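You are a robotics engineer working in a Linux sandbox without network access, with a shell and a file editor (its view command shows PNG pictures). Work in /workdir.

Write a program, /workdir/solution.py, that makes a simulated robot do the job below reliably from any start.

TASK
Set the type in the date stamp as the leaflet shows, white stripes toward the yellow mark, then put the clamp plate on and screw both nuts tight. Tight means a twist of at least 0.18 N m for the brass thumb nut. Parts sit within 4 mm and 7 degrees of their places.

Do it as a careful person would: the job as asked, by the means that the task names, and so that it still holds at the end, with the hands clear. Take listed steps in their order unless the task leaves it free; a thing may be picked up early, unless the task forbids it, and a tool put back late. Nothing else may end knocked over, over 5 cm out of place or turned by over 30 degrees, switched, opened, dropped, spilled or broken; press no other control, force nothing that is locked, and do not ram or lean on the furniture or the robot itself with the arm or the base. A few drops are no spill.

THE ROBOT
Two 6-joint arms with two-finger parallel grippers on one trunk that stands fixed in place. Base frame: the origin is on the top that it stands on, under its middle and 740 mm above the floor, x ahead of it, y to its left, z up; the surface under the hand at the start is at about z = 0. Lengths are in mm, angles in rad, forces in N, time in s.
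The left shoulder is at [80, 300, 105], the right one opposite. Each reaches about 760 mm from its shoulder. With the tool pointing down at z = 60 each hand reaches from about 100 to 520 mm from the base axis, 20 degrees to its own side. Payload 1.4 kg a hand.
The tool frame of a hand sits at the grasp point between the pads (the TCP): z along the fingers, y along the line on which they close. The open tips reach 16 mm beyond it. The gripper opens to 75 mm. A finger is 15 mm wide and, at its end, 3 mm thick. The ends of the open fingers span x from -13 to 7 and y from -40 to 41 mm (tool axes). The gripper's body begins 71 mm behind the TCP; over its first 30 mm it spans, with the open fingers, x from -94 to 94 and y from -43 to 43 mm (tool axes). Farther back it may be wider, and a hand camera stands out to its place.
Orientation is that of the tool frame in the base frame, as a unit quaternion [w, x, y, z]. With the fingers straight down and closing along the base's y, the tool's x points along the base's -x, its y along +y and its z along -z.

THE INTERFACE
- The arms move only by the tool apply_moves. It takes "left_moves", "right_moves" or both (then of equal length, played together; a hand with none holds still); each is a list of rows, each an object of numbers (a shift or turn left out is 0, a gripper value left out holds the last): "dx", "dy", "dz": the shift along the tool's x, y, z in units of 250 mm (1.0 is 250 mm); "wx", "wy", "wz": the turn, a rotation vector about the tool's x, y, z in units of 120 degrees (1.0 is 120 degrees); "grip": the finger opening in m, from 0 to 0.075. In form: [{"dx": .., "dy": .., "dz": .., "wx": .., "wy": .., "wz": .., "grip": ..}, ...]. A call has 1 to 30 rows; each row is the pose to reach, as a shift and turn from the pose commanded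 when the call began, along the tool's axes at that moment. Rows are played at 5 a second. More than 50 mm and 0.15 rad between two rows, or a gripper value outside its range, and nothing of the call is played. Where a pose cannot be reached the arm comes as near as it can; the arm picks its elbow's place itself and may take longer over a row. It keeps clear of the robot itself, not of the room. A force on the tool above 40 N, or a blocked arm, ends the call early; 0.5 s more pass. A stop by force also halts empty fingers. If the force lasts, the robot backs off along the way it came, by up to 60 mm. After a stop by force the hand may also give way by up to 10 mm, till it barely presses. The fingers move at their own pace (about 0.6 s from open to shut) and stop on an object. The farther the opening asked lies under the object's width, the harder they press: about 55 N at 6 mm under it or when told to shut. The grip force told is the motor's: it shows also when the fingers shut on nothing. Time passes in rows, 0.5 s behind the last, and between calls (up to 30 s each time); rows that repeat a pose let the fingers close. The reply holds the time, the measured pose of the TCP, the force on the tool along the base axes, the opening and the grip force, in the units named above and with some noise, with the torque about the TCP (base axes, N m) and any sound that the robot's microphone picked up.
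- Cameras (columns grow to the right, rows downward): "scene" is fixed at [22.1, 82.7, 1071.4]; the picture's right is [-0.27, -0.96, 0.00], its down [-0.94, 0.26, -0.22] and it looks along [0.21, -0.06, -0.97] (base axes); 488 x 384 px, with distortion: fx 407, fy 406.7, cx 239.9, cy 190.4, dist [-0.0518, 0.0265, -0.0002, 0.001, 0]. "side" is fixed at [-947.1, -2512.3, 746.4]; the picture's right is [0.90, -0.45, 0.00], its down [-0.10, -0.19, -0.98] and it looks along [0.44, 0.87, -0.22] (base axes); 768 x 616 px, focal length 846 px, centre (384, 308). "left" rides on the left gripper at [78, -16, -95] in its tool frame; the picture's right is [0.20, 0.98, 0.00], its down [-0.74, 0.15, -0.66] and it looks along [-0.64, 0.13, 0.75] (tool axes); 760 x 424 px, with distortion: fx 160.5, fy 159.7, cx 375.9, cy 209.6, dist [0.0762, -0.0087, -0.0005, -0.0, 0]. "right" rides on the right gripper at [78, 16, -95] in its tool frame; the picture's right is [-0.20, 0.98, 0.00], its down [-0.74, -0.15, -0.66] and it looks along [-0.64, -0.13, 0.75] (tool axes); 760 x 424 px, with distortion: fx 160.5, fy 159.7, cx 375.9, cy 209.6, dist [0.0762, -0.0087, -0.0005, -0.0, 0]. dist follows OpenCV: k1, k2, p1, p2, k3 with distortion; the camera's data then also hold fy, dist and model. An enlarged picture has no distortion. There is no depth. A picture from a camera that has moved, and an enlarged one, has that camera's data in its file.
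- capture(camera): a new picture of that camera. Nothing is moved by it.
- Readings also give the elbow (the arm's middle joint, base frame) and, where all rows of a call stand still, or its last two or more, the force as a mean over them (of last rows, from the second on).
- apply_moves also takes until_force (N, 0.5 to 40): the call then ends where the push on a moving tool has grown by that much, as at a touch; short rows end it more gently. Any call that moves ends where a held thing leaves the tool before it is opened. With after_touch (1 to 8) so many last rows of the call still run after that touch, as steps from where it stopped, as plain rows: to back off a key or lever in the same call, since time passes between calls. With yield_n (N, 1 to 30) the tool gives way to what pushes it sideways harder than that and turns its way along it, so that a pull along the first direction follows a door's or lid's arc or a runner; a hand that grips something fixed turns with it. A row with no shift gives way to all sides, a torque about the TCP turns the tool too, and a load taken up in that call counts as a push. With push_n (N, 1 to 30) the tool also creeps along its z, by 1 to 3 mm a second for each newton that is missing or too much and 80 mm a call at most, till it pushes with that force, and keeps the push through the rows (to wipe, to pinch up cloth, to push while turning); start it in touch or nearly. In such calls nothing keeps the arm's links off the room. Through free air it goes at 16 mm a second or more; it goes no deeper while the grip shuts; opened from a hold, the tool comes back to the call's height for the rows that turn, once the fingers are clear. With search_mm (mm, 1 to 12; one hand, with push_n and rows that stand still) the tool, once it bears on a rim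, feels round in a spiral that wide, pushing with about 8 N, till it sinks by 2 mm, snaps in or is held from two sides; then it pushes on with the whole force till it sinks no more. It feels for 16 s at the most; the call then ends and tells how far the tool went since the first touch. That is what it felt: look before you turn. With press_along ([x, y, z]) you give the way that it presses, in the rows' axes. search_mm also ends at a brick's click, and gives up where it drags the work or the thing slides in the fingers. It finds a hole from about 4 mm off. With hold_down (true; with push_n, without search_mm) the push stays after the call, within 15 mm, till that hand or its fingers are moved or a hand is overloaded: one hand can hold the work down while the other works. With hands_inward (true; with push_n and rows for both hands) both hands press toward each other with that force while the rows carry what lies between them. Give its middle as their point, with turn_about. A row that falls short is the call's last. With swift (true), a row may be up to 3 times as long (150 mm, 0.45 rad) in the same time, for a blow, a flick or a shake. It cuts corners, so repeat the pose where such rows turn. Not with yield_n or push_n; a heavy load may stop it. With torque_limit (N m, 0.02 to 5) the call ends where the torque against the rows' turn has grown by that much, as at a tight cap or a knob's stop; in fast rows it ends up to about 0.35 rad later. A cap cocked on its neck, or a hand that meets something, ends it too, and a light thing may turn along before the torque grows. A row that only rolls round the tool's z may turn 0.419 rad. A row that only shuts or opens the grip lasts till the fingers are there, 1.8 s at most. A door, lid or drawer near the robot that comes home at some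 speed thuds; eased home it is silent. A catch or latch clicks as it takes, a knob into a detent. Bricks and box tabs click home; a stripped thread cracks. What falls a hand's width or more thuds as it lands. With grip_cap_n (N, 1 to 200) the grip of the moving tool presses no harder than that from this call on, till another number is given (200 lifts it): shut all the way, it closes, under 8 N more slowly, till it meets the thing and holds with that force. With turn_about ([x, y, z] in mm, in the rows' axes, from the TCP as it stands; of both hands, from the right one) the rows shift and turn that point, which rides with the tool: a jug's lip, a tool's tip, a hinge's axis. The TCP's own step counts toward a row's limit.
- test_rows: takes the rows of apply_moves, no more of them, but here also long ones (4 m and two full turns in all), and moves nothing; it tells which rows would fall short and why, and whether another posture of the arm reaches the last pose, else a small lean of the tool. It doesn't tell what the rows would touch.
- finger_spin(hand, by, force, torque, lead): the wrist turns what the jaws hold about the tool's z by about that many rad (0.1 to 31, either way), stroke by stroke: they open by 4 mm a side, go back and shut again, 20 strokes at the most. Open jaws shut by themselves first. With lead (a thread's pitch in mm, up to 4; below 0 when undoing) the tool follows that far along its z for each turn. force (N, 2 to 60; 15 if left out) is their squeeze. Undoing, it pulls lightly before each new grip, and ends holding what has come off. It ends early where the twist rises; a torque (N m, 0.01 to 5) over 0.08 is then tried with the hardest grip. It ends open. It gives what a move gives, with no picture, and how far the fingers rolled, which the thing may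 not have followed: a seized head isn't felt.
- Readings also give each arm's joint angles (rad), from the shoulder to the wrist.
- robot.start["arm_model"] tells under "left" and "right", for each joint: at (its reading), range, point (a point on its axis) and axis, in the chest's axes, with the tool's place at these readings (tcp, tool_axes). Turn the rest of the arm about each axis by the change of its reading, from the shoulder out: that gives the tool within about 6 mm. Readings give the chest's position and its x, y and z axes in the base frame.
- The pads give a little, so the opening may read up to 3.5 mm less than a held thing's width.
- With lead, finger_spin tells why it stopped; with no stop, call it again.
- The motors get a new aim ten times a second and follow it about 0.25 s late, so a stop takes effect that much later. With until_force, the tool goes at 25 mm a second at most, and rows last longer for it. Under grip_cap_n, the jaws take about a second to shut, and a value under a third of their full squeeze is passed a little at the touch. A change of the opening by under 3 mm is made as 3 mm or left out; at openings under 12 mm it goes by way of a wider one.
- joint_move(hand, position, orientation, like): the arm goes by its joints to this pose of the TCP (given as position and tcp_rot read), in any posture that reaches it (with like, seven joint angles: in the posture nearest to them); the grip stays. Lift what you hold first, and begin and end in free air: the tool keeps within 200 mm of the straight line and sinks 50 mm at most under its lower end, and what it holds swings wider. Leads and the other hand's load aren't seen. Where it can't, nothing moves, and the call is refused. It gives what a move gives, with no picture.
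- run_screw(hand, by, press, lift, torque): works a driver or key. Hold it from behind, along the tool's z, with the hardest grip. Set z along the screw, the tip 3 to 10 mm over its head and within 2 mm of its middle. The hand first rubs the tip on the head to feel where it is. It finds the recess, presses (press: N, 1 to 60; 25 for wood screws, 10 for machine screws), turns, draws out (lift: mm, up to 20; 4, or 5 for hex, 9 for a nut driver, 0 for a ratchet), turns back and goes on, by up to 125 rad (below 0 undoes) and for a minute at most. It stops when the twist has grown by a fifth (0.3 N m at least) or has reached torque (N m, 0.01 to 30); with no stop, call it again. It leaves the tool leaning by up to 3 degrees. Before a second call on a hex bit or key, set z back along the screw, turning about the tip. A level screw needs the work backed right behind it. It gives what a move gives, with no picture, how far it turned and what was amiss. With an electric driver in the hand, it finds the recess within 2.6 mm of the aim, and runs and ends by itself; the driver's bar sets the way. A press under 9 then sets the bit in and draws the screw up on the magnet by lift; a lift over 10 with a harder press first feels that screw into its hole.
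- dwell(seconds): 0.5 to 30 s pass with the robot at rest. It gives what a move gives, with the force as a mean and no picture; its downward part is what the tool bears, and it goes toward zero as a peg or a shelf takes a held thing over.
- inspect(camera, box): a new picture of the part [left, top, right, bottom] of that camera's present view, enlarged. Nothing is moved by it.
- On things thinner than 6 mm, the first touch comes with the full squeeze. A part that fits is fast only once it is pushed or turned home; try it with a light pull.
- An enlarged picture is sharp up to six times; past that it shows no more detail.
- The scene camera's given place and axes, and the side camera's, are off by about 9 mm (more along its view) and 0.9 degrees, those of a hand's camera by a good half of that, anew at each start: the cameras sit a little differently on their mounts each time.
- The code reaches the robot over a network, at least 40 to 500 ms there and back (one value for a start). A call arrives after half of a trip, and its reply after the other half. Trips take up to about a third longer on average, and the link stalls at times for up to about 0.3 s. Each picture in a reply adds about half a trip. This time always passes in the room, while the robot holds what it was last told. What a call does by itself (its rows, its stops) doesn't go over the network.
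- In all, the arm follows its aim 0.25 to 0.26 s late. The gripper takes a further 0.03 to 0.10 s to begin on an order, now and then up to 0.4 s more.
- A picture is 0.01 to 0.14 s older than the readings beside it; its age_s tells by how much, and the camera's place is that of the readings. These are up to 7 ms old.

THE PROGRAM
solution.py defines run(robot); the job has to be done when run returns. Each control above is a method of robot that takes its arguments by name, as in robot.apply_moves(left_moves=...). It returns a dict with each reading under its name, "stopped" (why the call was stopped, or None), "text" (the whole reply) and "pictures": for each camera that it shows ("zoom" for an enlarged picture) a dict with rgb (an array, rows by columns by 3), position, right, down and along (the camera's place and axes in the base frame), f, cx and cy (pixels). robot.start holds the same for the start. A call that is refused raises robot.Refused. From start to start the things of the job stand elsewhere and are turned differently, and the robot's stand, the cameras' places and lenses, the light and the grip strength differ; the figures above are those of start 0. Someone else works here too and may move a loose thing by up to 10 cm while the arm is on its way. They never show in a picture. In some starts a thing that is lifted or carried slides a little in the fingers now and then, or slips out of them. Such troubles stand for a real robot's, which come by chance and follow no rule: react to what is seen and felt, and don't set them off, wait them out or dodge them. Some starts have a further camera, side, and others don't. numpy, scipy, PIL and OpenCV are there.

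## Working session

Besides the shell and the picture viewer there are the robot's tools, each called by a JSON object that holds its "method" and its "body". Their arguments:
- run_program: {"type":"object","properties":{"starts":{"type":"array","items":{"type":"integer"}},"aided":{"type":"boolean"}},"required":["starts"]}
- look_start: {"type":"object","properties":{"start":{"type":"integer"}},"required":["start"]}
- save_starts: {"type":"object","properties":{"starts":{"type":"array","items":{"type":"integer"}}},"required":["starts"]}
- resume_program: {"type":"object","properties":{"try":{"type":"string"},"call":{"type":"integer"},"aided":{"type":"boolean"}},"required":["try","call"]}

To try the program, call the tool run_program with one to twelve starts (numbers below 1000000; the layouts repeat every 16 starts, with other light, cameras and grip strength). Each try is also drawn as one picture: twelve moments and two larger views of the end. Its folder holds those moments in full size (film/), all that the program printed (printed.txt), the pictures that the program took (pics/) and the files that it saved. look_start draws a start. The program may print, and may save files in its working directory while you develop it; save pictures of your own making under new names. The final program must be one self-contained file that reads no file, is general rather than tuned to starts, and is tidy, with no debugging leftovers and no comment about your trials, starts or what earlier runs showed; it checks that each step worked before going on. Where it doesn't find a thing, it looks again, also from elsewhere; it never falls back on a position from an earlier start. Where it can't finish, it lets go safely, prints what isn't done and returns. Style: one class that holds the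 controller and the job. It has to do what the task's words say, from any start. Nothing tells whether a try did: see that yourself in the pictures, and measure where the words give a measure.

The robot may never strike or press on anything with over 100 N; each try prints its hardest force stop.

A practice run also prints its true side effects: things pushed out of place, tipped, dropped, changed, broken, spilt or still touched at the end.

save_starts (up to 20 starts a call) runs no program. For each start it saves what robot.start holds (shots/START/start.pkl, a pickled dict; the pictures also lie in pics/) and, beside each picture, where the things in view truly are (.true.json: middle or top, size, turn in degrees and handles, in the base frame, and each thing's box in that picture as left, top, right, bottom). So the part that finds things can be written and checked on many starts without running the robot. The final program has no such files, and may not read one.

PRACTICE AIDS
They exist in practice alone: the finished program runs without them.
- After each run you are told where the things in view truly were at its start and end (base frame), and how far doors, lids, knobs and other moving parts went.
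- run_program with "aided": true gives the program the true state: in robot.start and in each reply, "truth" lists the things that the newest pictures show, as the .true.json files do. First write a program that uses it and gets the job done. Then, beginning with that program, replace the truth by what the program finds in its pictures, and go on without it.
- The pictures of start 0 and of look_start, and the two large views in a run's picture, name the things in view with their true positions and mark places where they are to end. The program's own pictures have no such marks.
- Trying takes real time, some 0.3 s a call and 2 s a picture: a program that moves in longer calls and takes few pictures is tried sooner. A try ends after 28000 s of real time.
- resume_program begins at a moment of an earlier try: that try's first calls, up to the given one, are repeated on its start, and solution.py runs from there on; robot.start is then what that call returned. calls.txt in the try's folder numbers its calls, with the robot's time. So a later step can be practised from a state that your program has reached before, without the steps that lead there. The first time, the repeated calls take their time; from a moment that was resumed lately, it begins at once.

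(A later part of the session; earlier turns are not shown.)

```bash
cd /workdir; sed -n 331,661p src/b_see.py
```

```text
            scores, places = self.edge_scores(view, outline, 12)
            width = tolerance * np.hypot(0.7, 0.2 * outline.scale)
            best = (scores / (1 + (places / width[:, None] / 1.5) ** 4)).argmax(1)
            score, miss = (table[np.arange(len(best)), best] for table in (scores, places))
            trust = (score > 0) * outline.weight / (0.3 ** 2 + (0.15 * outline.scale) ** 2)
            trust *= min(1, 20 / outline.weight.sum())
            step = np.zeros(6)
            for _ in range(3):
                error = miss - outline.slope @ step
                weighted = outline.slope.T * trust / (1 + (error / width) ** 2) ** 2
                information = weighted @ outline.slope
                step = np.linalg.solve(information + firmness,
                                       weighted @ miss - firmness @ between(expected, seen))
            seen = moved(seen, step)
        error = miss - outline.slope @ step
        offset = between(expected, seen)
        good = (score > 0) & (abs(error) < 1.5 * width)
        support = np.average(good, weights=outline.weight)
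        return Record(seen=seen, information=information, pull=weighted @ error, outline=outline,
                      share=outline.share, support=support, good=good,
                      surprise=offset @ firmness @ offset)

    @staticmethod
    def convincing(fit):
        return fit is not None and fit.support > 0.62 and fit.share > 0.12 and fit.surprise < 30

    def track(self, part, view):
        """Refine a part's pose from a picture; tells whether it is where it was thought to be."""
        seen, _, spread = self.expectation(part, view.camera)
        fits = [self.fit(part, view, seen @ guess, spread) for guess in part.shape.guesses]
        fits = [fit for fit in fits if self.convincing(fit)]
        if not fits:
            return False
        self.absorb(part, view.camera, max(fits, key=lambda fit: fit.support * fit.share ** 0.3))
        self.read_mark(part, view)
        return True

    def read_mark(self, part, view):
        """See on which long side the stripe or yellow mark is, and count that side as -y."""
        mark, place = part.shape.mark, self.where(part)
        if mark is None:
            return
        seen = inv(self.where(view.camera)) @ place
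        eye = inv(seen)[:3, 3]
        side = np.sign(eye[1])
        heights = [mark.plain, *(mark.z + mark.height * np.linspace(-0.75, 0.75, 7))]
        points = np.array([box(np.linspace(-mark.half, mark.half, 15), [side * mark.y], [z]) for z in heights])
        pixels = self.pixels(view, carry(seen, points))
        clear = ~self.hidden(part, view.camera, carry(place, points).reshape(-1, 3)).reshape(points.shape[:2])
        clear = (clear & (pixels > 2).all(2) & (pixels < view.size - 3).all(2)).all(0)
        if abs(eye[1]) < mark.y or clear.sum() < 7:
            return
        lengthwise = unit(pixels[-1, -1] - pixels[-1, 0])
        thickness = abs((pixels[-2, 7] - pixels[2, 7]) @ (lengthwise[::-1] * [1, -1]))
        lines = np.median(np.log(self.sample(view.rgb, pixels[:, clear]) + 8) @ mark.mix, axis=1)
        contrast = lines[1:].max() - lines[0]
        if contrast > 0.5 and thickness > 3:
            part.facing -= 2 * side
        elif contrast < 0.2 and thickness > 6 and abs(unit(eye)[1]) > 0.3:
            part.facing += side
        if part.facing < 0 and part.parent not in self.arms:
            part.facing *= -1
            self.relabel(part, pose(turn=np.pi * Z))

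    def blobs(self, view, colour):
        """Patches of a colour that are about as large as a block or a nut and lie near the table."""
        mask = tints(view.rgb, view.level)[colour].astype(np.uint8)
        eye = self.where(view.camera)[:3, 3]
        join = 2 * int(1.5 * view.f / norm(eye - self.ground(view, view.size / 2, 12)) + 1) + 1
        mask = cv2.morphologyEx(mask, cv2.MORPH_CLOSE, np.ones((join, join), np.uint8))
        found = []
        for contour in cv2.findContours(mask, cv2.RETR_EXTERNAL, cv2.CHAIN_APPROX_SIMPLE)[0]:
            rim = cv2.convexHull(contour)[:, 0].astype(float)
            middle = (rim.min(0) + rim.max(0)) / 2
            spot = self.ground(view, middle, 12)
            scale = view.f / carry(inv(self.where(view.camera)), [spot])[0, 2]
            area = (cv2.contourArea(contour) + cv2.arcLength(contour, True) / 2) / scale ** 2
            in_reach = min(norm((spot - arm.base[:3, 3])[:2]) for arm in self.arms) < 830 and spot[0] > -130
            printed = entry(self.fixtures["leaflet"][0], eye, spot[None], -8)[0] < 1
            if 70 < area < 6000 and in_reach and not printed:
                found.append(Record(rim=rim, middle=middle, spot=spot, scale=scale))
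        return found

    def guesses(self, view, blob, parts):
        """Which of these parts, resting how, would look like the blob: (misfit, part, pose), best first."""
        fan = ring(1, 0)[:, :2]
        extent = (blob.rim @ fan.T).max(0) + 0.5
        to_camera = inv(self.where(view.camera))
        result = []
        for part in parts:
            shape = part.shape
            for rest in shape.rests:
                places = spins(48) @ rest
                height = carry(rest, [shape.centre])[0, 2]
                places[:, :2, 3] += self.ground(view, blob.middle, height)[:2]
                pixels = self.pixels(view, carry(to_camera @ places, shape.corners))
                excess = extent - (pixels @ fan.T).max(1) - shape.rounding * blob.scale
                shift = excess @ fan * 2 / len(fan)
                excess -= shift @ fan.T
                excess -= np.clip(excess.mean(1, keepdims=True), -1.5, 1.5)
                misfit = excess.std(1) / blob.scale + abs(excess.mean(1)) / blob.scale / 2
                best = misfit.argmin()
                places[best, :3, 3] += (self.ground(view, blob.middle + shift[best], height)
                                        - self.ground(view, blob.middle, height))
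                result.append((misfit[best] + 0.8 * (rest[2, 2] < 0.9), part, places[best]))
        return sorted(result, key=lambda guess: guess[0])

    def try_guess(self, part, view, place, error):
        """Fit a part that is supposed to rest at about this place."""
        seen = inv(self.where(view.camera)) @ place
        slope = adjoint(seen) @ self.sensitivity(view.camera)
        axes = np.kron(np.eye(2), place[:3, :3])
        spread = axes.T @ np.diag(np.square([error, error, 0.5, 0.01, 0.01, error / part.shape.radius])) @ axes
        ray = np.r_[unit(inv(seen)[:3, 3]), 0, 0, 0]
        doubt = slope @ self.covariance @ slope.T
        spread[3:, 3:] += doubt[3:, 3:]
        return self.fit(part, view, seen, spread + 2 * np.outer(ray, ray) * np.trace(doubt[:3, :3]))

    def accept_guess(self, part, view, place, fit):
        """Take over a fit that was made from a guess: the part was moved if it isn't where it was."""
        seen, _, spread = self.expectation(part, view.camera)
        twin = min(spins(2), key=lambda twin: norm(between(seen, fit.seen @ twin)[3:]))
        if part in self.nuts:
            twin = twin @ pose(turn=between(fit.seen @ twin, seen)[5] * Z)
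        fit.seen, turn = fit.seen @ twin, adjoint(twin)
        fit.information, fit.pull = turn @ fit.information @ turn.T, turn @ fit.pull
        offset = between(seen, fit.seen)
        doubt = spread + inv(fit.information + np.diag(np.repeat([0.01, 30], 3)))
        if not part.known or offset @ inv(doubt) @ offset > 25:
            for other in self.loose():
                if norm(self.where(other)[:3, 3] - place[:3, 3]) < 12:
                    other.known = False
            self.attach(part, None, place @ twin, (40, 40, 0.4, 0.004, 0.004, 0.3))
            part.facing = 0
        self.absorb(part, view.camera, fit)
        self.read_mark(part, view)

    def loose(self):
        return [part for part in self.parts if part.known and part.parent is None]

    def whole(self, view, blob, colour):
        """Whether a blob is neither cut by the picture's border nor partly covered."""
        rim = blob.rim + 2.5 * blob.scale * unit(blob.rim - blob.middle + 1e-6)
        if (rim < 1).any() or (rim > view.size - 2).any():
            return False
        points = np.array([self.ground(view, pixel, 6) for pixel in rim])
        eye = self.where(view.camera)[:3, 3]
        covered = any((entry(part.shape.solids[0] @ inv(self.where(part)), eye, points, -3) < 1).any()
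                      for part in self.parts if part.known and part.shape.colour != colour)
        margin = 16 if view.name == "scene" else 3
        return not covered and not self.behind_robot(view.camera, points, margin).any()

    def identify(self, view, blob, colour):
        """Make out which part a blob of an enlarged picture is, and take its pose; gives the part."""
        parts = [p for p in self.parts if p.shape.colour == colour and (p.parent is None or not p.known)]
        if colour == "brass":
            parts = sorted(parts, key=lambda p: norm(self.where(p)[:3, 3] - blob.spot) if p.known else 45)[:1]
        trials = []
        for misfit, part, place in self.guesses(view, blob, parts)[:3] * self.whole(view, blob, colour):
            fit = self.try_guess(part, view, place, 1.5) if misfit < 2.5 else None
            if self.convincing(fit) and fit.share > 0.55 and fit.support > 0.75:
                unlikely = 0.2 * (place[2, 2] < 0.9 and not part.upset)
                if place[2, 2] < -0.9:    # upside down, a nut shows all the same edges, and its hub
                    unlikely += -0.5 if part in self.nuts else 0.05
                trials.append((fit.support - 0.1 * misfit - unlikely, part, place, fit))
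        if not trials:
            return None
        _, part, place, fit = max(trials, key=lambda trial: trial[0])
        self.accept_guess(part, view, place, fit)
        return part

    def scan(self, view, template, cell, yaws):
        """The places on the table at which a template of greyness and darkness matches best."""
        xs, ys = np.arange(-400, 1150, cell), np.arange(-950, 1000, cell)
        floor = np.stack(np.meshgrid(xs, ys, [0.0], indexing="ij"), -1)[:, :, 0]
        layers = {}
        for z in sorted({0, *template[:, 2]}):
            points = (floor + z * Z).reshape(-1, 3)
            in_camera = carry(inv(self.where(view.camera)), points)
            pixels = self.pixels(view, in_camera)
            shown = (in_camera[:, 2] > 20) & (pixels > 0).all(1) & (pixels < view.size - 1).all(1)
            shown[shown] = ~self.behind_robot(view.camera, points[shown], 10)
            rgb = np.log(self.sample(view.rgb, pixels.reshape(len(xs), -1, 2)) + 8)
            looks = np.stack([rgb[..., 2] - rgb[..., 0], -rgb.mean(2)], -1)
            shown = shown.reshape(looks.shape[:2])
            if z == 0:
                table = np.median(looks[shown & (norm(floor[..., :2] - (280, 50), axis=2) < 320)], axis=0)
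            grey, dark = np.moveaxis(np.clip((looks - table - (0.08, 0.45)) / (0.06, 0.25), -1, 1), -1, 0)
            layers[z] = np.stack([np.minimum(grey, -dark), dark]).astype(np.float32) * shown
        rim = int(np.ceil(norm(template[:, :2], axis=1).max() / cell))
        total = np.zeros((len(yaws), len(xs) - 2 * rim, len(ys) - 2 * rim), np.float32)
        for sums, yaw in zip(total, yaws):
            cells = rim + np.rint(carry(pose(turn=yaw * Z), template[:, :3])[:, :2] / cell).astype(int)
            for (i, j), (z, *weights) in zip(cells, template[:, 2:]):
                for layer, weight in zip(layers[z], weights):
                    if weight:
                        sums += np.float32(weight) * layer[i:i + sums.shape[0], j:j + sums.shape[1]]
        found, apart = [], int(50 / cell)
        for _ in range(4):
            k, i, j = np.unravel_index(total.argmax(), total.shape)
            found.append((total[k, i, j] / abs(template[:, 3:]).sum(),
                          pose((xs[i + rim], ys[j + rim], 0), yaws[k] * Z)))
            total[:, max(i - apart, 0):i + apart, max(j - apart, 0):j + apart] = -np.inf
        return found

    def find_leaflet(self, view):
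        """Find the leaflet, which stands with its back to a wall; tells how well it matched."""
        score, place = self.scan(view, leaflet_template(), 10, np.radians(np.arange(-210, 31, 3)))[0]
        if self.leaflet is None or score > self.leaflet.score:
            self.leaflet = Record(score=score, seen=inv(self.where(view.camera)) @ place)
        return self.leaflet.score

    def map_room(self):
        """Fence off the leaflet, the wall behind it, and all that is well to the side of the things."""
        place = self.where(self.cameras["scene"]) @ self.leaflet.seen
        self.fixtures["leaflet"] = (solid(LEAFLET) @ inv(place), 12)
        self.fixtures["wall"] = (np.array([[0, -1, 0, 100]]) @ inv(place), 12)
        points = np.vstack([carry(place, box((-190, 190), [-100], [0])), [0, 0, 0],
                            *(arm.base[:3, 3] for arm in self.arms),
                            *(carry(self.where(part), part.shape.corners) for part in self.loose())])
        self.table = solid(np.vstack([points * (1, 1, 0) + z * Z for z in (-900, 900)]))
        for name, way in (("left side", -place[:3, 0]), ("right side", place[:3, 0])):
            self.fixtures[name] = (np.r_[-way, (points @ way).max() + 150][None], 5)

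    def discover(self, name):
        """Take a closer look at all that a camera shows and that isn't accounted for."""
        if not self.holder.known and self.holder.facing:
            self.holder.known = self.follow_holder(name, 5)
        view = self.photo(name)
        for part, weights in ((self.plate, (0, 1)), (self.holder, (1, 0))):
            if not part.known:
                bare = all(other.parent is not part for other in self.parts)
                template = slab_template(part.shape.top, weights, bare)
                for score, place in self.scan(view, template, 5, np.radians(np.arange(0, 180, 4))):
                    if score > 0.42 and not part.known:
                        close = self.photo(name, carry(place, part.shape.corners), 25)
                        fit = self.try_guess(part, close, place, 4)
                        if self.convincing(fit) and fit.share > 0.45 and fit.support > 0.72:
                            self.accept_guess(part, close, place, fit)
        corners = [(0, 0), (0, 1), (1, 0), (1, 1)] if name == "scene" else []
        for corner in [None, *corners]:
            if all(part.known for part in self.blocks + self.nuts):
                break
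            view = view if corner is None else self.photo(name, corner=corner)
            for blob, colour in self.strangers(view):
                if self.whole(view, blob, colour):
                    self.notice(self.photo(name, blob.spot[None], 50))

    def strangers(self, view):
        """The blobs of a picture where no part of their colour (nor the yellow mark) is known to be."""
        for colour in ("red", "blue", "brass"):
            for blob in self.blobs(view, colour):
                eye = self.where(view.camera)[:3, 3]
                if all(entry(part.shape.bounds @ inv(self.where(part)), eye, blob.spot[None], 2)[0] == np.inf
                       for part in self.parts if part.known
                       and (part.shape.colour == colour or (part is self.holder and colour == "brass"))):
                    yield blob, colour

    def notice(self, view):
        for blob, colour in self.strangers(view):
            self.identify(view, blob, colour)

    def register(self, name):
        """Line a camera up roughly, by the shift that brings most of its blobs onto known parts."""
        view = self.photo(name)
        pairs = [(part, blob) for colour in ("red", "blue", "brass") for blob in self.blobs(view, colour)
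                 for part in self.loose() if part.shape.colour == colour and blob.scale > 0.35
                 and norm((blob.spot - self.where(part)[:3, 3])[:2]) < 75 and self.whole(view, blob, colour)]
        if not pairs:
            return
        centres = np.array([carry(self.where(part), [part.shape.centre])[0] for part, _ in pairs])
        shifts = np.array([self.ground(view, blob.middle, centre[2]) for (_, blob), centre in zip(pairs, centres)])
        shifts -= centres
        agree = norm(shifts[:, None] - shifts, axis=2) < 8 + 0.08 * norm(centres[:, None] - centres, axis=2)
        for k in np.flatnonzero(agree[np.argmax(agree.sum(1) - norm(shifts, axis=1) / 40)]):
            part, blob = pairs[k]
            seen, _, spread = self.expectation(part, view.camera)
            centre = carry(seen, [part.shape.centre])[0]
            ray = unit(np.r_[(blob.middle - view.centre) / view.f, 1])
            step = np.r_[seen[:3, :3].T @ (ray * (ray @ centre) - centre), 0, 0, 0]
            across = np.pad(np.eye(3) - np.outer(ray @ seen[:3, :3], ray @ seen[:3, :3]), (0, 3))
            if step @ inv(spread + 16 * np.eye(6)) @ step < 14:
                self.absorb(part, view.camera, Record(seen=moved(seen, step), information=across / 16, pull=0))

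    def close_up(self, name, part, border=10):
        doubt = np.trace(self.expectation(part, self.cameras[name])[2][:3, :3]) ** 0.5
        return self.photo(name, carry(self.where(part), part.shape.corners), border + 2 * doubt)

    def look(self, name, part):
        """Picture a part and refine its pose; tells whether it was made out."""
        view = self.close_up(name, part)
        colour = part.shape.colour
        if part.parent is None and colour in ("red", "blue", "brass"):
            for blob in sorted(self.blobs(view, colour),
                               key=lambda blob: norm(blob.spot - self.where(part)[:3, 3]))[:2]:
                if self.identify(view, blob, colour) is part:
                    return True
        return part.known and self.track(part, view)

    def follow_holder(self, name, shift):
        """Refine the holder's pose, as it may have slid; once the plate is on, that is what shows of it."""
        self.loosen(self.holder, shift * np.array([1, 1, 0, 0, 0, 0.007]))
        shown = self.plate if self.plate.parent is self.holder else self.holder
        return self.track(shown, self.close_up(name, shown))

    def fills(self, block, view):
        """Whether a block's colour shows where it should stand; None if that place is hidden."""
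        half = block.shape.corners[:, 0].max() - 2
        points = carry(self.where(block), box(np.linspace(-half, half, 9), (-5, 0, 5), (16, 22, 28)))
        pixels = self.pixels(view, carry(inv(self.where(view.camera)), points))
        clear = ~self.hidden(block, view.camera, points) & ((pixels > 0) & (pixels < view.size)).all(1)
        if clear.sum() < 10:
            return None
        return tints(self.sample(view.rgb, pixels[clear]), view.level)[block.shape.colour].mean() > 0.2

    def find_fingertips(self, arm):
        """The fingertips in a hand's picture show how its camera sits."""
        tips = Record(name="fingertips", parent=arm, local=SAME, state=None, shape=fingertip_shape(arm.gap))
        return self.track(tips, self.close_up(arm.name, tips, 0))

    def spheres(self, arm, joints, gap):
        """Centres and radii of spheres that cover an arm from hand to foot, for one posture or many."""
        frames = arm_frames(arm.base, joints)
        hand = hand_spheres(arm.side, gap)
        links = [(frames[6], hand),
                 (frames[3], np.array([(WRIST, 0, 0, 36), (66, 0, 64, 41), (0, 0, 0, 40)])),
                 (frames[2], np.array([(x, 0, 60, 36) for x in (50, 95, 140, 185)] + [(15, 0, 35, 48)])),
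                 (frames[1], np.array([(0, 0, 255, 50)] + [(0, 0, z, 36) for z in (200, 150, 100, 50, 0)])),
                 (frames[0], np.array([(0, 0, -62, 40)]))]
        return (np.concatenate([carry(frame, balls[:, :3]) for frame, balls in links], -2),
                np.concatenate([balls[:, 3] for _, balls in links]))
```

```bash
cd /workdir; cat src/z_debug.py; cat tr.sh; cat rep.py; cat build.py; for s in 96 97 99 101 102 103 104 105 106 108 109 111; do echo "== $s"; grep -E "Trouble|Giving|Not done|ended early|The type is" runs/038_start$s/printed.txt | cut -c1-150; done
```

```text
# ======================= DEBUG TAIL (not part of the final program) =======================
import pickle as _pk, time as _time, os as _os, traceback as _tb
np.set_printoptions(precision=2, suppress=True, linewidth=200)
_TR = []


class _Rec:
    def __init__(s, robot):
        s._r, s.start, s.Refused, s.log, s.t = robot, robot.start, robot.Refused, [], 0

    def __getattr__(s, name):
        def f(**kw):
            try:
                r = getattr(s._r, name)(**kw)
            except s._r.Refused as e:
                s.log.append((name, kw, {'refused': str(e)})); _say('REFUSED', name, e); raise
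            s.log.append((name, kw, {k: (v if k != 'pictures' else {n: {a: b for a, b in p.items() if a != 'rgb'} for n, p in v.items()}) for k, v in r.items()}))
            s.t = r.get('t', s.t)
            extra = [l for l in r['text'].split('\n') if not l.startswith(('left_', 'right_', 'chest', 't:', 'left joints', 'right joints', 'stops so far')) and 'of its own' not in l]
            if extra or r['stopped']: _say('  REPLY', name, extra)
            return r
        return f


def _say(*a):
    r = _STATE.get('rec')
    line = ('%4d p%-3d %6.1f ' % (len(r.log), sum(e[0] == 'inspect' for e in r.log), r.t) if r else '') + ' '.join(str(x) for x in a)
    with open('trace.txt', 'a') as f: f.write(line + '\n')


_STATE = {}


def _p6(M):
    return np.r_[M[:3, 3], np.degrees(Rotation.from_matrix(M[:3, :3]).as_rotvec())].round(1)


def _instrument():
    C = DateStampJob
    def wrap(name, after=None, before=None):
        orig = getattr(C, name)
        def f(self, *a, **k):
            if before: before(self, *a, **k)
            r = orig(self, *a, **k)
            if after: after(self, r, *a, **k)
            return r
        setattr(C, name, f)
    def after_fit(self, fit, part, view, expected, spread):
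        n = sum(e[0] == 'inspect' for e in self.robot.log)
        if fit is None:
            _say('    fit', part.name, view.name, None); return
        d = between(expected, fit.seen)
        _say('    fit', part.name, view.name, 'sup %.2f share %.2f surp %.1f' % (fit.support, fit.share, fit.surprise), np.r_[d[:3], np.degrees(d[3:])].round(1))
        _STATE.setdefault('fits', []).append((n, part.name, fit.outline.pixel.astype(np.float32), self.convincing(fit)))
    wrap('fit', after_fit)
    wrap('identify', lambda s, r, v, b, c: _say('   identify', c, b.spot.round(), r and r.name, r and _p6(s.where(r)), r and r.facing))
    wrap('look', lambda s, r, n, p: _say('   look', n, p.name, r, _p6(p.local), 'facing', getattr(p, 'facing', 0)))
    wrap('plan', lambda s, r, p: _say(' plan', p.name, r and ({'seated': r.seated, 'place': _p6(r.place)} if hasattr(r, 'place') else (r.arm.name, _p6(r.tool), r.width))))
    wrap('follow', lambda s, r, arm, ps, *a, **k: _say('    follow', arm.name, _p6(s.where(arm))[:3], 'err', (s.where(arm) - arm_frames(arm.base, ps[-1])[-1])[:3, 3].round(1), 'mrad', (1e3 * (s.posture(arm) - ps[-1])).round(), arm.rising, 'gap', arm.gap, 'F', s.robot.log[-1][2].get(arm.name + '_contact_force'), 'M', arm.twist))
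    wrap('settle', lambda s, r, arm, t, *a, **k: _say('    settle', arm.name, between(s.where(arm), t)[:3].round(1), np.degrees(between(s.where(arm), t)[3:]).round(1), 'lag', (1e3 * (arm.reading - arm.command)).round()))
    wrap('turn_nut', lambda s, r, arm, nut, t, p: _say('   TURN', r, len(t), 'twist', arm.twist, nut.idle_twists[-3:], 'z', nut.local[2, 3].round(1)))
    wrap('register', lambda s, r, n: _say('   register', n, [np.degrees(a.offset).round(1) for a in s.arms if a.name == n], (s.cameras[n].local - s.cameras[n].parent.mount)[:3, 3].round(1)))
    wrap('fills', lambda s, r, b, v: _say('   fills', b.name, r))
    wrap('follow_holder', lambda s, r, n, sh: _say('   holder', n, r, _p6(s.holder.local)))
    wrap('grip', lambda s, r, arm, g: _say('    grip', arm.name, g, arm.gap))
    wrap('miss', lambda s, r, p, seat: norm(r[3:]) < 0.2 and _say('   miss', p.name, np.r_[r[:3], np.degrees(r[3:])].round(2)))
    wrap('check_hold', lambda s, r, arm: _say('   hold', _p6(inv(arm.held.local))))
    wrap('find_leaflet', lambda s, r, v: _say(' leaflet', r, _p6(s.where(s.cameras['scene']) @ s.leaflet.seen)))
    for name in [n for n in ('search', 'visit', 'pick', 'set_down', 'insert_block', 'recover', 'park', 'discover', 'fit_plate', 'start_nut', 'tighten', 'shove', 'set_type', 'lay_aside', 'roam') if hasattr(C, n)]:
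        wrap(name, before=lambda s, *a, _n=name, **k: _say(' >', _n, *[getattr(x, 'name', x) for x in a if isinstance(x, (str, float, int)) or hasattr(x, 'name')]))
    def checkpoint(self, part):
        n = len(self.robot.log) + _STATE.get('base', 0)
        _say('INSTALL', part.name, 'call', n, 'offsets', [np.degrees(a.offset).round(1) for a in self.arms])
        _pk.dump({k: v for k, v in vars(self).items() if k != 'robot'}, open('ck_%d.pkl' % n, 'wb'))
    wrap('install', before=checkpoint)


def _ck(job):
    _pk.dump({k: v for k, v in vars(job).items() if k != 'robot'}, open('ck_%d.pkl' % (len(job.robot.log) + _STATE.get('base', 0)), 'wb'))


def run(robot):
    global print
    import builtins
    def print(*a):
        _say('PRINT', *a); builtins.print(*a)
    rec = _STATE['rec'] = _Rec(robot)
    _instrument()
    t0 = _time.time()
    try:
        if _RESUME:
            ck = min(_RESUME, key=lambda f: sum(norm(np.subtract(a.angles, robot.start[a.name + '_joint angles'])) for a in _pk.load(open(f, 'rb'))['arms']))
            job = DateStampJob.__new__(DateStampJob); vars(job).update(_pk.load(open(ck, 'rb'))); job.robot = rec
            _STATE['base'] = int(ck.split('_')[-1].split('.')[0]); _STATE['ck'] = ck; _say('RESUMED', ck)
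            for p in job.parts:
                vars(p).setdefault('shoves', 0)
                p.shape = (block_shape(p.shape.colour, BLOCK_LENGTHS[p.name.split()[1]]) if 'block' in p.name else nut_shape() if 'nut' in p.name else plate_shape(p.parent is job.holder) if 'plate' in p.name else holder_shape())
            fresh = _Rec(robot); fresh.start = _pk.load(open('/workdir/shots/0/start.pkl', 'rb'))
            for p, q in zip(job.parts, DateStampJob(fresh).parts): p.places = q.places
            DateStampJob.survey = lambda s: None
        else:
            job = DateStampJob(rec)
        _HOOK(job)
    except Exception:
        _say(_tb.format_exc()); print(_tb.format_exc()[-600:])
    finally:
        _say('END', [(p.name, p.known, getattr(p.parent, 'name', None), _p6(job.where(p))) for p in job.parts])
        _pk.dump((rec.log, _STATE.get('fits')), open('log.pkl', 'wb'))
        builtins.print('sim %.0f s, wall %.0f s, %d calls' % (rec.t, _time.time() - t0, len(rec.log)))
#!/bin/bash
# tr.sh run [from [to]] : compact trace
awk -v a=${2:-0} -v b=${3:-99999} '$1+0>=a && $1+0<=b' runs/$1/trace.txt | grep -v "\[.stops so far[^]]*N.\]$\|^  File\|^    \S\|^ *[~^]\| END " | sed -E -e 's/follow (.)[a-z]* /\1 /' -e 's/mrad.*gap/gap/' -e 's/ +/ /g' -e 's/ block//' | cut -c1-${W:-170}
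def edit(f):
    f='/workdir/src/'+f
    def rep(a,b,n=1):
        s=open(f).read(); assert s.count(a)>=1,('missing',a); assert n==0 or s.count(a)==n,('count',s.count(a),a); open(f,'w').write(s.replace(a,b))
    def span(a,b,new):
        s=open(f).read(); i=s.index(a); k=s.index(b,i) if b else len(s); open(f,'w').write(s[:i]+new+s[k:])
    rep.span=span
    return rep
A,B,C,D,Zz=map(edit,('a_math.py','b_see.py','c_move.py','d_job.py','z_debug.py'))
import sys,glob
# python3 build.py [final | debug [resume.pkl] [hook.py]]
src=''.join(open(f).read() for f in sorted(glob.glob('/workdir/src/[a-y]_*.py')))
if sys.argv[1:2]!=['final']:
    res=[a for a in sys.argv[1:] if a.endswith('.pkl')]; hook=[a for a in sys.argv[1:] if a.endswith('.py')]
    src+=open('/workdir/src/z_debug.py').read()+'\n\n_RESUME = %r\n'%['/workdir/'+r for r in res]
    src+=open(hook[0]).read() if hook else 'def _HOOK(job): job.run()\n'
compile(src,'solution.py','exec'); open('/workdir/solution.py','w').write(src); print(len(src.split('\n')),'lines')
== 96
Trouble: the red month block doesn't go into its slot.
The type is set and both nuts are tight.
== 97
The type is set and both nuts are tight.
== 99
Trouble: the blue month block has been moved.
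Trouble: the left arm stopped short.
Trouble: the left arm stopped short.
Trouble: the left arm stopped short.
Trouble: the left arm stopped short.
Trouble: the blue month block isn't in the fingers as it should be.
Trouble: the blue month block isn't in the fingers as it should be.
Trouble: nut 1 didn't take the thread.
Trouble: there is no room to take the nut 2.
The type is set and both nuts are tight.
== 101
Trouble: the blue month block isn't where it was.
Trouble: the nut 2 has been moved.
Trouble: the nut 2 has been moved.
Trouble: the left arm stopped short.
The type is set and both nuts are tight.
== 102
Trouble: the nut 1 isn't where it was.
The type is set and both nuts are tight.
== 103
Trouble: the right arm stopped short.
Trouble: nut 1 didn't take the thread.
The type is set and both nuts are tight.
== 104
Trouble: the red day block isn't where it was.
The type is set and both nuts are tight.
== 105
Trouble: a pose is out of the left arm's reach.
Trouble: the nut 2 has been moved.
The first turn ended early: the right arm stopped short.
Trouble: nut 2 isn't seen on its stud.
Trouble: nut 2 isn't seen on its stud.
Trouble: nut 2 isn't seen on its stud.
Trouble: nut 2 isn't seen on its stud.
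Trouble: nut 2 isn't seen on its stud.
Trouble: nut 2 isn't seen on its stud.
Trouble: nut 2 isn't seen on its stud.
Giving up: the nut 2 isn't in its place.
Not done: nut 2.
== 106
The type is set and both nuts are tight.
== 108
Trouble: the clamp plate isn't where it was.
Trouble: the left arm stopped short.
The type is set and both nuts are tight.
== 109
The type is set and both nuts are tight.
== 111
Trouble: the red day block isn't where it was.
Trouble: the red month block doesn't go into its slot.
Trouble: the red month block doesn't go into its slot.
Trouble: the blue month block doesn't go into its slot.
The type is set and both nuts are tight.
```

```bash
cd /workdir; for s in 103 101 108; do echo "== $s"; grep -n "PRINT Trouble" runs/038_start$s/trace.txt | cut -c1-120; done
```

```text
== 103
497: 270 p120  336.4 PRINT Trouble: the right arm stopped short.
1134: 542 p213  723.0 PRINT Trouble: nut 1 didn't take the thread.
== 101
409: 219 p97   265.4 PRINT Trouble: the blue month block isn't where it was.
842: 481 p169  711.0 PRINT Trouble: the nut 2 has been moved.
855: 485 p170  720.9 PRINT Trouble: the nut 2 has been moved.
1049: 614 p192  996.4 PRINT Trouble: the left arm stopped short.
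== 108
609: 312 p137  312.4 PRINT Trouble: the clamp plate isn't where it was.
895: 493 p176  624.9 PRINT Trouble: the left arm stopped short.
```

```bash
cd /workdir; W=190 ./tr.sh 038_start103 255 275 | tail -40; echo ======; W=190 ./tr.sh 038_start103 520 545 | tail -50
```

```text
 255 p117 302.3 l [274.4 300.1 182.3] err [0.6 0.1 2.7] gap 22.9 F [2.1, -1.4, 2.4] M 0.11
 257 p117 310.8 r [ -12.9 -106. 74.5] err [0.1 3.1 0.1] gap 30.1 F [0.4, 1.1, 1.2] M -0.05
 258 p118 310.8 fit blue month right sup 0.98 share 1.00 surp 6.4 [ 2.1 -0.3 5.8 1.7 -0.7 -2.9]
 258 p118 310.8 fit blue month right sup 0.55 share 1.00 surp 1.3 [-4.1 0.8 -0.7 3.2 0.1 0.1]
 258 p118 310.8 fit blue month right sup 0.55 share 1.00 surp 1.3 [ 4.1 -0.8 -0.7 -3.2 -0.1 0.1]
 258 p118 310.8 identify blue [ -18. -102. 12.] blue month [ -10.1 -105.3 0.1 -0.1 0.1 -123.2] 1.0
 258 p118 310.8 look right blue month True [ -10.1 -105.3 0.1 -0.1 0.1 -123.2] facing 1.0
 259 p118 312.7 r [ -13.2 -106.1 61.7] err [-1.9 1.2 1.9] gap 30.1 F [-2.4, 2.6, 0.0] M 0.01
 260 p119 312.7 fit blue month right sup 0.99 share 1.00 surp 1.1 [-0.4 0.1 0.8 -0.3 0.1 -3.2]
 260 p119 312.7 fit blue month right sup 0.61 share 1.00 surp 2.3 [2.7 0.9 0.1 3.1 0. 0.1]
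 260 p119 312.7 fit blue month right sup 0.61 share 1.00 surp 2.3 [-2.7 -0.9 0.1 -3.1 -0. 0.1]
 260 p119 312.7 identify blue [ -13. -106. 12.] blue month [ -10.2 -105.3 0.1 -0.1 0.1 -123.2] 1.0
 260 p119 312.7 look right blue month True [ -10.2 -105.3 0.1 -0.1 0.1 -123.2] facing 1.0
 261 p119 314.5 settle right [-0.3 -0.7 -1.4] [0. 0.1 0.4] lag [ -1. 15. -14. 5. 10. -5.]
 262 p119 315.7 r [ -7.9 -103.9 41.7] err [ 1.4 0.3 -0.4] gap 30.1 F [-3.8, -0.1, 1.6] M -0.07
 263 p119 317.1 r [ -8.1 -102.8 33.4] err [ 0.2 -0.1 0. ] gap 30.1 F [-1.6, -1.6, 3.0] M -0.05
 263 p119 317.1 settle right [-0. -0.2 0. ] [0.5 0. 0.3] lag [ 8. 4. -16. 12. 5. 5.]
 264 p119 318.3 grip right 0 13.3
 265 p119 319.6 r [ -7.6 -102.8 41.9] err [0.9 0.2 0.5] gap 13.3 F [1.2, 0.3, -3.0] M 0.1
 266 p119 321.1 r [ -13.1 -109.7 74.9] err [-0.5 -0.4 0.3] gap 13.3 F [1.2, 1.1, -2.1] M 0.07
 267 p120 321.1 fit blue month right sup 0.98 share 0.47 surp 0.9 [-0. -0.4 -0.3 -0.4 -0.1 -0.1]
 267 p120 321.1 hold [ -3. 0.1 32.8 0.2 -167.9 -0.6]
 267 p120 321.1 plan blue month {'seated': np.False_, 'place': array([ 180., -110., 0., 0., 0., -60.])}
 267 p120 321.1 > set_down right
 269 p120 334.3 REPLY apply_moves ['the right forearm leant on something, up to 23 N']
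 270 p120 336.4 REPLY apply_moves ['the right forearm leant on something, up to 31 N', 'stops so far: 1', 'stopped in row 7 (right hand): the arm wased (forearm on something outside); the co
 270 p120 336.4 PRINT Trouble: the right arm stopped short.
 270 p120 336.4 > recover left
 270 p120 336.4 > recover right
 271 p120 337.4 REPLY joint_move ['stops so far: 1']
 271 p120 337.4 plan blue month {'seated': np.False_, 'place': array([ 210., -140., 0., 0., 0., -60.])}
 271 p120 337.4 > set_down right
 272 p120 340.0 REPLY apply_moves ['stops so far: 1']
 272 p120 340.0 r [ 209.3 -145.6 71.8] err [-3.1 -1.3 -2.1] gap 13.0 F [1.6, 0.8, 1.7] M 0.01
 273 p121 340.0 fit blue month right sup 0.98 share 0.47 surp 0.0 [ 0. 0. -0. -0. -0. -0.]
 273 p121 340.0 hold [ -3. 0.1 32.8 0.3 -167.9 -0.6]
 274 p121 342.0 REPLY apply_moves ['stops so far: 1']
 274 p121 342.0 r [ 206.8 -136.9 40.3] err [-2.3 1.4 -0.4] gap 13.0 F [0.2, -0.8, 1.9] M 0.0
 275 p121 343.5 REPLY apply_moves ['stops so far: 1']
 275 p121 343.5 r [ 209.1 -138.2 30.6] err [ 0.6 -0.9 -1.5] gap 13.0 F [0.1, 0.3, 1.6] M -0.04
======
 526 p212 693.2 fit stud right sup 1.00 share 0.62 surp 6.1 [-1.8 2.7 -0.2 0.1 0. -0. ]
 526 p212 693.2 look right stud True [104. 0. 0. 0. 0. 0.] facing 0
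 527 p212 696.2 REPLY apply_moves ['stops so far: 1']
 527 p212 696.2 r [283.1 -34. 87.7] err [ 0.6 -0.3 -2.4] gap 24.2 F [-2.2, -1.4, -0.1] M -0.02
 528 p213 696.2 fit stud right sup 1.00 share 0.55 surp 0.8 [-1.1 0.2 1.2 -0.1 0.2 -0. ]
 528 p213 696.2 fit stud right sup 1.00 share 0.43 surp 5.1 [-3.2 -0.2 0.3 -0.1 0.4 -0.1]
 528 p213 696.2 fit stud right sup 1.00 share 0.78 surp 4.1 [-2.6 -2.1 1.3 -0.3 0.4 -0. ]
 528 p213 696.2 fit stud right sup 1.00 share 0.78 surp 2.4 [-0.1 -2. 1.8 -0.4 0.1 0.1]
 528 p213 696.2 fit stud right sup 1.00 share 0.78 surp 2.8 [ 1.5 0.3 1.4 -0.1 -0.1 0. ]
 528 p213 696.2 fit stud right sup 1.00 share 0.42 surp 2.8 [ 0.8 2.3 0.5 0.2 -0.1 -0. ]
 528 p213 696.2 fit stud right sup 0.97 share 0.33 surp 2.4 [-1. 1.8 -0.9 0.3 0. -0.1]
 528 p213 696.2 look right stud True [104. 0. 0. 0. 0. 0.] facing 0
 529 p213 698.8 REPLY apply_moves ['stops so far: 1']
 529 p213 698.8 r [281.5 -33.9 67.8] err [-0.9 -0.3 -0.1] gap 24.2 F [0.9, 0.9, 1.6] M -0.03
 530 p213 700.0 REPLY apply_moves ['stops so far: 1']
 531 p213 701.0 REPLY apply_moves ['stops so far: 1']
 532 p213 702.0 REPLY apply_moves ['stops so far: 1']
 533 p213 703.0 REPLY apply_moves ['stops so far: 1']
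 533 p213 703.0 settle right [0.7 1.1 1.1] [-0.3 -0. 0.1] lag [-3. 16. -7. 4. -3. 6.]
 534 p213 704.6 REPLY apply_moves ['stops so far: 1']
 534 p213 704.6 r [282.1 -31.6 62.5] err [-0.2 2. 2.6] gap 24.2 F [-0.1, -0.6, 3.9] M -0.05
 534 p213 704.6 miss nut 1 [ 0.11 -2.11 7.63 -0.26 0.12 0.18]
 535 p213 705.9 REPLY apply_moves ['stops so far: 1']
 535 p213 705.9 r [282.3 -30.5 65.4] err [ 0.2 1. -0.1] gap 24.2 F [-2.2, -5.1, -1.5] M 0.06
 536 p213 706.9 REPLY apply_moves ['stops so far: 1']
 537 p213 708.0 REPLY apply_moves ['stops so far: 1']
 537 p213 708.0 settle right [-0.1 0.1 -0.4] [-0. 0. 0.3] lag [ 3. 18. -11. 4. -3. -1.]
 538 p213 711.4 REPLY apply_moves ['stops so far: 1']
 538 p213 711.4 r [282.9 -33.1 62.9] err [0.6 0.5 3. ] gap 24.2 F [2.2, 3.7, 0.8] M -0.06
 538 p213 711.4 miss nut 1 [-0.59 -0.61 8.01 -0.38 0.02 0.07]
 539 p213 715.0 REPLY apply_moves ['stops so far: 1']
 539 p213 715.0 r [283.9 -31.7 62.9] err [1.6 1.9 3. ] gap 24.2 F [2.3, 3.3, 1.9] M 0.02
 539 p213 715.0 miss nut 1 [-1.78 -1.96 8.03 -0.31 0.48 0.18]
 540 p213 718.7 REPLY apply_moves ['stops so far: 1']
 540 p213 718.7 r [284. -32.7 62.8] err [ 1.3 -0.9 1.6] gap 24.2 F [-3.2, -3.3, -1.5] M 0.04
 541 p213 721.9 REPLY apply_moves ['stops so far: 1']
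 541 p213 721.9 r [283.2 -32. 62.1] err [ 0.6 -1.3 1.2] gap 24.2 F [3.0, 4.3, 1.2] M 0.06
 541 p213 721.9 TURN False 27 twist 0.06 [0.1, 0.04, 0.06] z 16.8
 542 p213 723.0 REPLY apply_moves ['stops so far: 1']
 542 p213 723.0 r [282.9 -33.5 66.7] err [-0.3 -1.5 -1.4] gap 24.2 F [-1.2, -0.3, -3.3] M 0.02
 542 p213 723.0 PRINT Trouble: nut 1 didn't take the thread.
 542 p213 723.0 > recover left
 542 p213 723.0 > recover right
 543 p213 724.2 REPLY apply_moves ['stops so far: 1']
 543 p213 724.2 r [285.5 -33.4 90.5] err [2.6 0.1 0.5] gap 24.2 F [-1.5, -2.0, -3.8] M -0.01
 543 p213 724.2 plan nut 1 {'seated': np.True_, 'place': array([ 104., 0., 38., -0., -0., -120.])}
 543 p213 724.2 > start_nut right
 544 p213 729.5 REPLY apply_moves ['stops so far: 1']
 545 p213 731.2 REPLY apply_moves ['stops so far: 1']
 545 p213 731.2 r [282.6 -35.2 98.2] err [-0. -1.3 -0.7] gap 24.2 F [2.3, 2.5, 1.6] M -0.09
```

```bash
cd /workdir; W=190 ./tr.sh 038_start101 606 618 | tail -25; echo ======; W=190 ./tr.sh 038_start108 485 497 | tail -25
```

```text
 606 p191 979.8 l [102.9 -49.6 59.9] err [ 0.8 -0. -0.4] gap 38.2 F [2.6, -4.1, 2.0] M -0.09
 607 p192 979.8 fit nut 2 left sup 0.89 share 1.00 surp 0.1 [-0.1 0.2 -0. 0. 0. -0. ]
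 607 p192 979.8 look left nut 2 True [-103.9 -0.1 39. 0. 0. 54.2] facing 0
 608 p192 981.5 grip left 0 24.2
 609 p192 986.7 l [101.1 -49.4 60.3] err [-0.8 0.2 0.8] gap 24.2 F [0.1, 5.9, -0.2] M 0.12
 610 p192 990.5 l [100.6 -49.9 60.8] err [-1.4 -0.3 1.6] gap 24.2 F [0.6, -6.4, 0.9] M 0.09
 611 p192 992.5 l [102.5 -49.4 60.7] err [0.6 0.2 1.6] gap 24.2 F [-0.2, -4.7, 1.1] M 0.12
 611 p192 992.5 TURN False 35 twist 0.12 [0.12, 0.09, 0.12] z 39.0
 612 p192 993.7 grip left 38 38.2
 613 p192 995.3 REPLY apply_moves ["left hand out of reach, approached as far as the arm can: row 4 (row 4: the arm would meet the robot's body; short by 0.0 mm and 0.052 rad)"]
 614 p192 996.4 PRINT Trouble: the left arm stopped short.
 614 p192 996.4 > recover left
 615 p192 997.7 grip left 44.2 44.2
 616 p192 999.1 l [100.1 -49.3 90.8] err [-0.7 1. 0.8] gap 44.2 F [1.0, 2.8, -2.7] M -0.03
 616 p192 999.1 > recover right
 616 p192 999.1 > tighten nut 2
 618 p192 1009.1 l [101.4 -48.7 95.5] err [-0.6 0.8 -0.1] gap 38.2 F [-1.0, -1.0, 1.4] M 0.02
======
 485 p174 616.7 l [ 11.2 -129.2 60.4] err [-3.1 2.3 1.3] gap 24.5 F [-0.4, 0.7, -0.2] M 0.08
 485 p174 616.7 TURN False 15 twist 0.08 [0.1, 0.08] z 17.8
 486 p174 617.5 l [ 11.3 -128.3 60.7] err [ 0. 0.9 -5.8] gap 24.5 F [1.4, 12.5, -4.3] M 0.11
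 487 p174 618.3 l [ 10.9 -129.6 60.7] err [-0.3 -0.4 0.2] gap 24.5 F [0.9, -4.2, 4.0] M -0.05
 488 p174 619.3 grip left 38 37.5
 489 p174 620.7 l [ 9.5 -131.5 92.5] err [-1.2 -1.6 -3.2] gap 37.5 F [-0.1, -1.9, -1.7] M 0.01
 490 p175 620.7 fit clamp plate left sup 1.00 share 0.39 surp 2.0 [-1.5 -0.9 3.6 -0.4 0. -0.2]
 490 p175 620.7 holder left True [ 114.3 -147.2 0.5 0.1 -0.3 169.5]
 491 p176 620.7 fit nut 2 left sup 0.88 share 1.00 surp 0.3 [-0.5 0.1 0. -0. 0. -0. ]
 491 p176 620.7 look left nut 2 True [103.9 -0.2 43.5 -0. -0. 80.8] facing 0
 491 p176 620.7 > tighten nut 2
 491 p176 620.7 > park left
 492 p176 624.0 REPLY apply_moves ["left hand out of reach, approached as far as the arm can: row 7 (row 7: the arm would meet the robot's body; short by 19.0 mm and 0.105 rad)"]
 493 p176 624.9 PRINT Trouble: the left arm stopped short.
 493 p176 624.9 > recover left
 493 p176 624.9 > recover right
 493 p176 624.9 > tighten nut 2
 493 p176 624.9 > park left
 495 p176 634.5 l [274.9 299.2 180.2] err [ 1.1 -0.8 0.6] gap 37.5 F [2.4, 1.4, 3.3] M 0.0
 496 p176 636.7 r [ 11.9 -130.1 99.9] err [-0.7 0.3 0.1] gap 38.0 F [-0.6, 3.3, 2.8] M 0.06
 497 p177 636.7 fit clamp plate right sup 0.81 share 0.62 surp 7.9 [-1.7 5.6 0.8 0.2 0.1 -0.1]
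 497 p177 636.7 holder right True [ 113.9 -144.9 0.5 0.1 -0.2 169.3]
```

```bash
cd /workdir; grep -l "leant\|lean" runs/*/trace.txt | head -30; for f in $(grep -l "leant" runs/*/trace.txt); do echo $f; grep "leant" $f | cut -c1-330 | head -4; done; grep -n "blocked" runs/038_start99/trace.txt | cut -c1-400 | head -5
```

```text
runs/027_start55/trace.txt
runs/038_start103/trace.txt
runs/038_start105/trace.txt
runs/027_start55/trace.txt
 351 p158  403.1   REPLY apply_moves ["right hand out of reach, approached as far as the arm can: row 13 (row 13: the arm would meet the robot's body; short by 7.0 mm and 0.105 rad)", 'the right forearm leant on something, up to 6 N']
 352 p158  403.9   REPLY joint_move ['the right forearm leant on something, up to 5 N']
runs/038_start103/trace.txt
 269 p120  334.3   REPLY apply_moves ['the right forearm leant on something, up to 23 N']
 270 p120  336.4   REPLY apply_moves ['the right forearm leant on something, up to 31 N', 'stops so far: 1', 'stopped in row 7 (right hand): the arm was blocked (forearm on something outside); the commanded pose is now the measured one']
runs/038_start105/trace.txt
 519 p166  716.7   REPLY joint_move ['the right forearm leant on something, up to 7 N']
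```

```bash
cd /workdir; cat t41.py; ls runs/038_start103; cat runs/038_start103/printed.txt | cut -c1-300 | head -20
```

```text
from dry import *
np.set_printoptions(linewidth=200,precision=1,suppress=True)
log=pickle.load(open('runs/038_start99/log.pkl','rb'))[0]
j,R=make(3); a=j.arms[0]; print(np.degrees([a.lowest,a.highest]))
for k in (284,291,292,302,303,304):
    r=log[k][2]
    F=np.array(r['left_contact_force']); M=np.array(r['left_moment'])*1000; p=np.array(r['left_position'])
    j.read(a,r); T=J.arm_frames(a.base,a.reading)
    tau=[ (f[:3,:3]@ax)@(M+np.cross(p-f[:3,3],F))/1000 for f,(_,ax) in zip(T,J.LINKS)]
    print(k,p,'q',np.degrees(a.reading),'tau',np.round(tau,2).tolist(), r['text'][-150:].split('\n')[-1][:100])
calls.txt
ck_107.pkl
ck_139.pkl
ck_185.pkl
ck_226.pkl
ck_254.pkl
ck_305.pkl
ck_354.pkl
ck_390.pkl
ck_416.pkl
ck_642.pkl
ck_84.pkl
film
film.png
log.pkl
pics
printed.txt
solution.py
trace.txt
Trouble: the right arm stopped short.
Trouble: nut 1 didn't take the thread.
The type is set and both nuts are tight.
sim 1297 s, wall 1819 s, 805 calls
```

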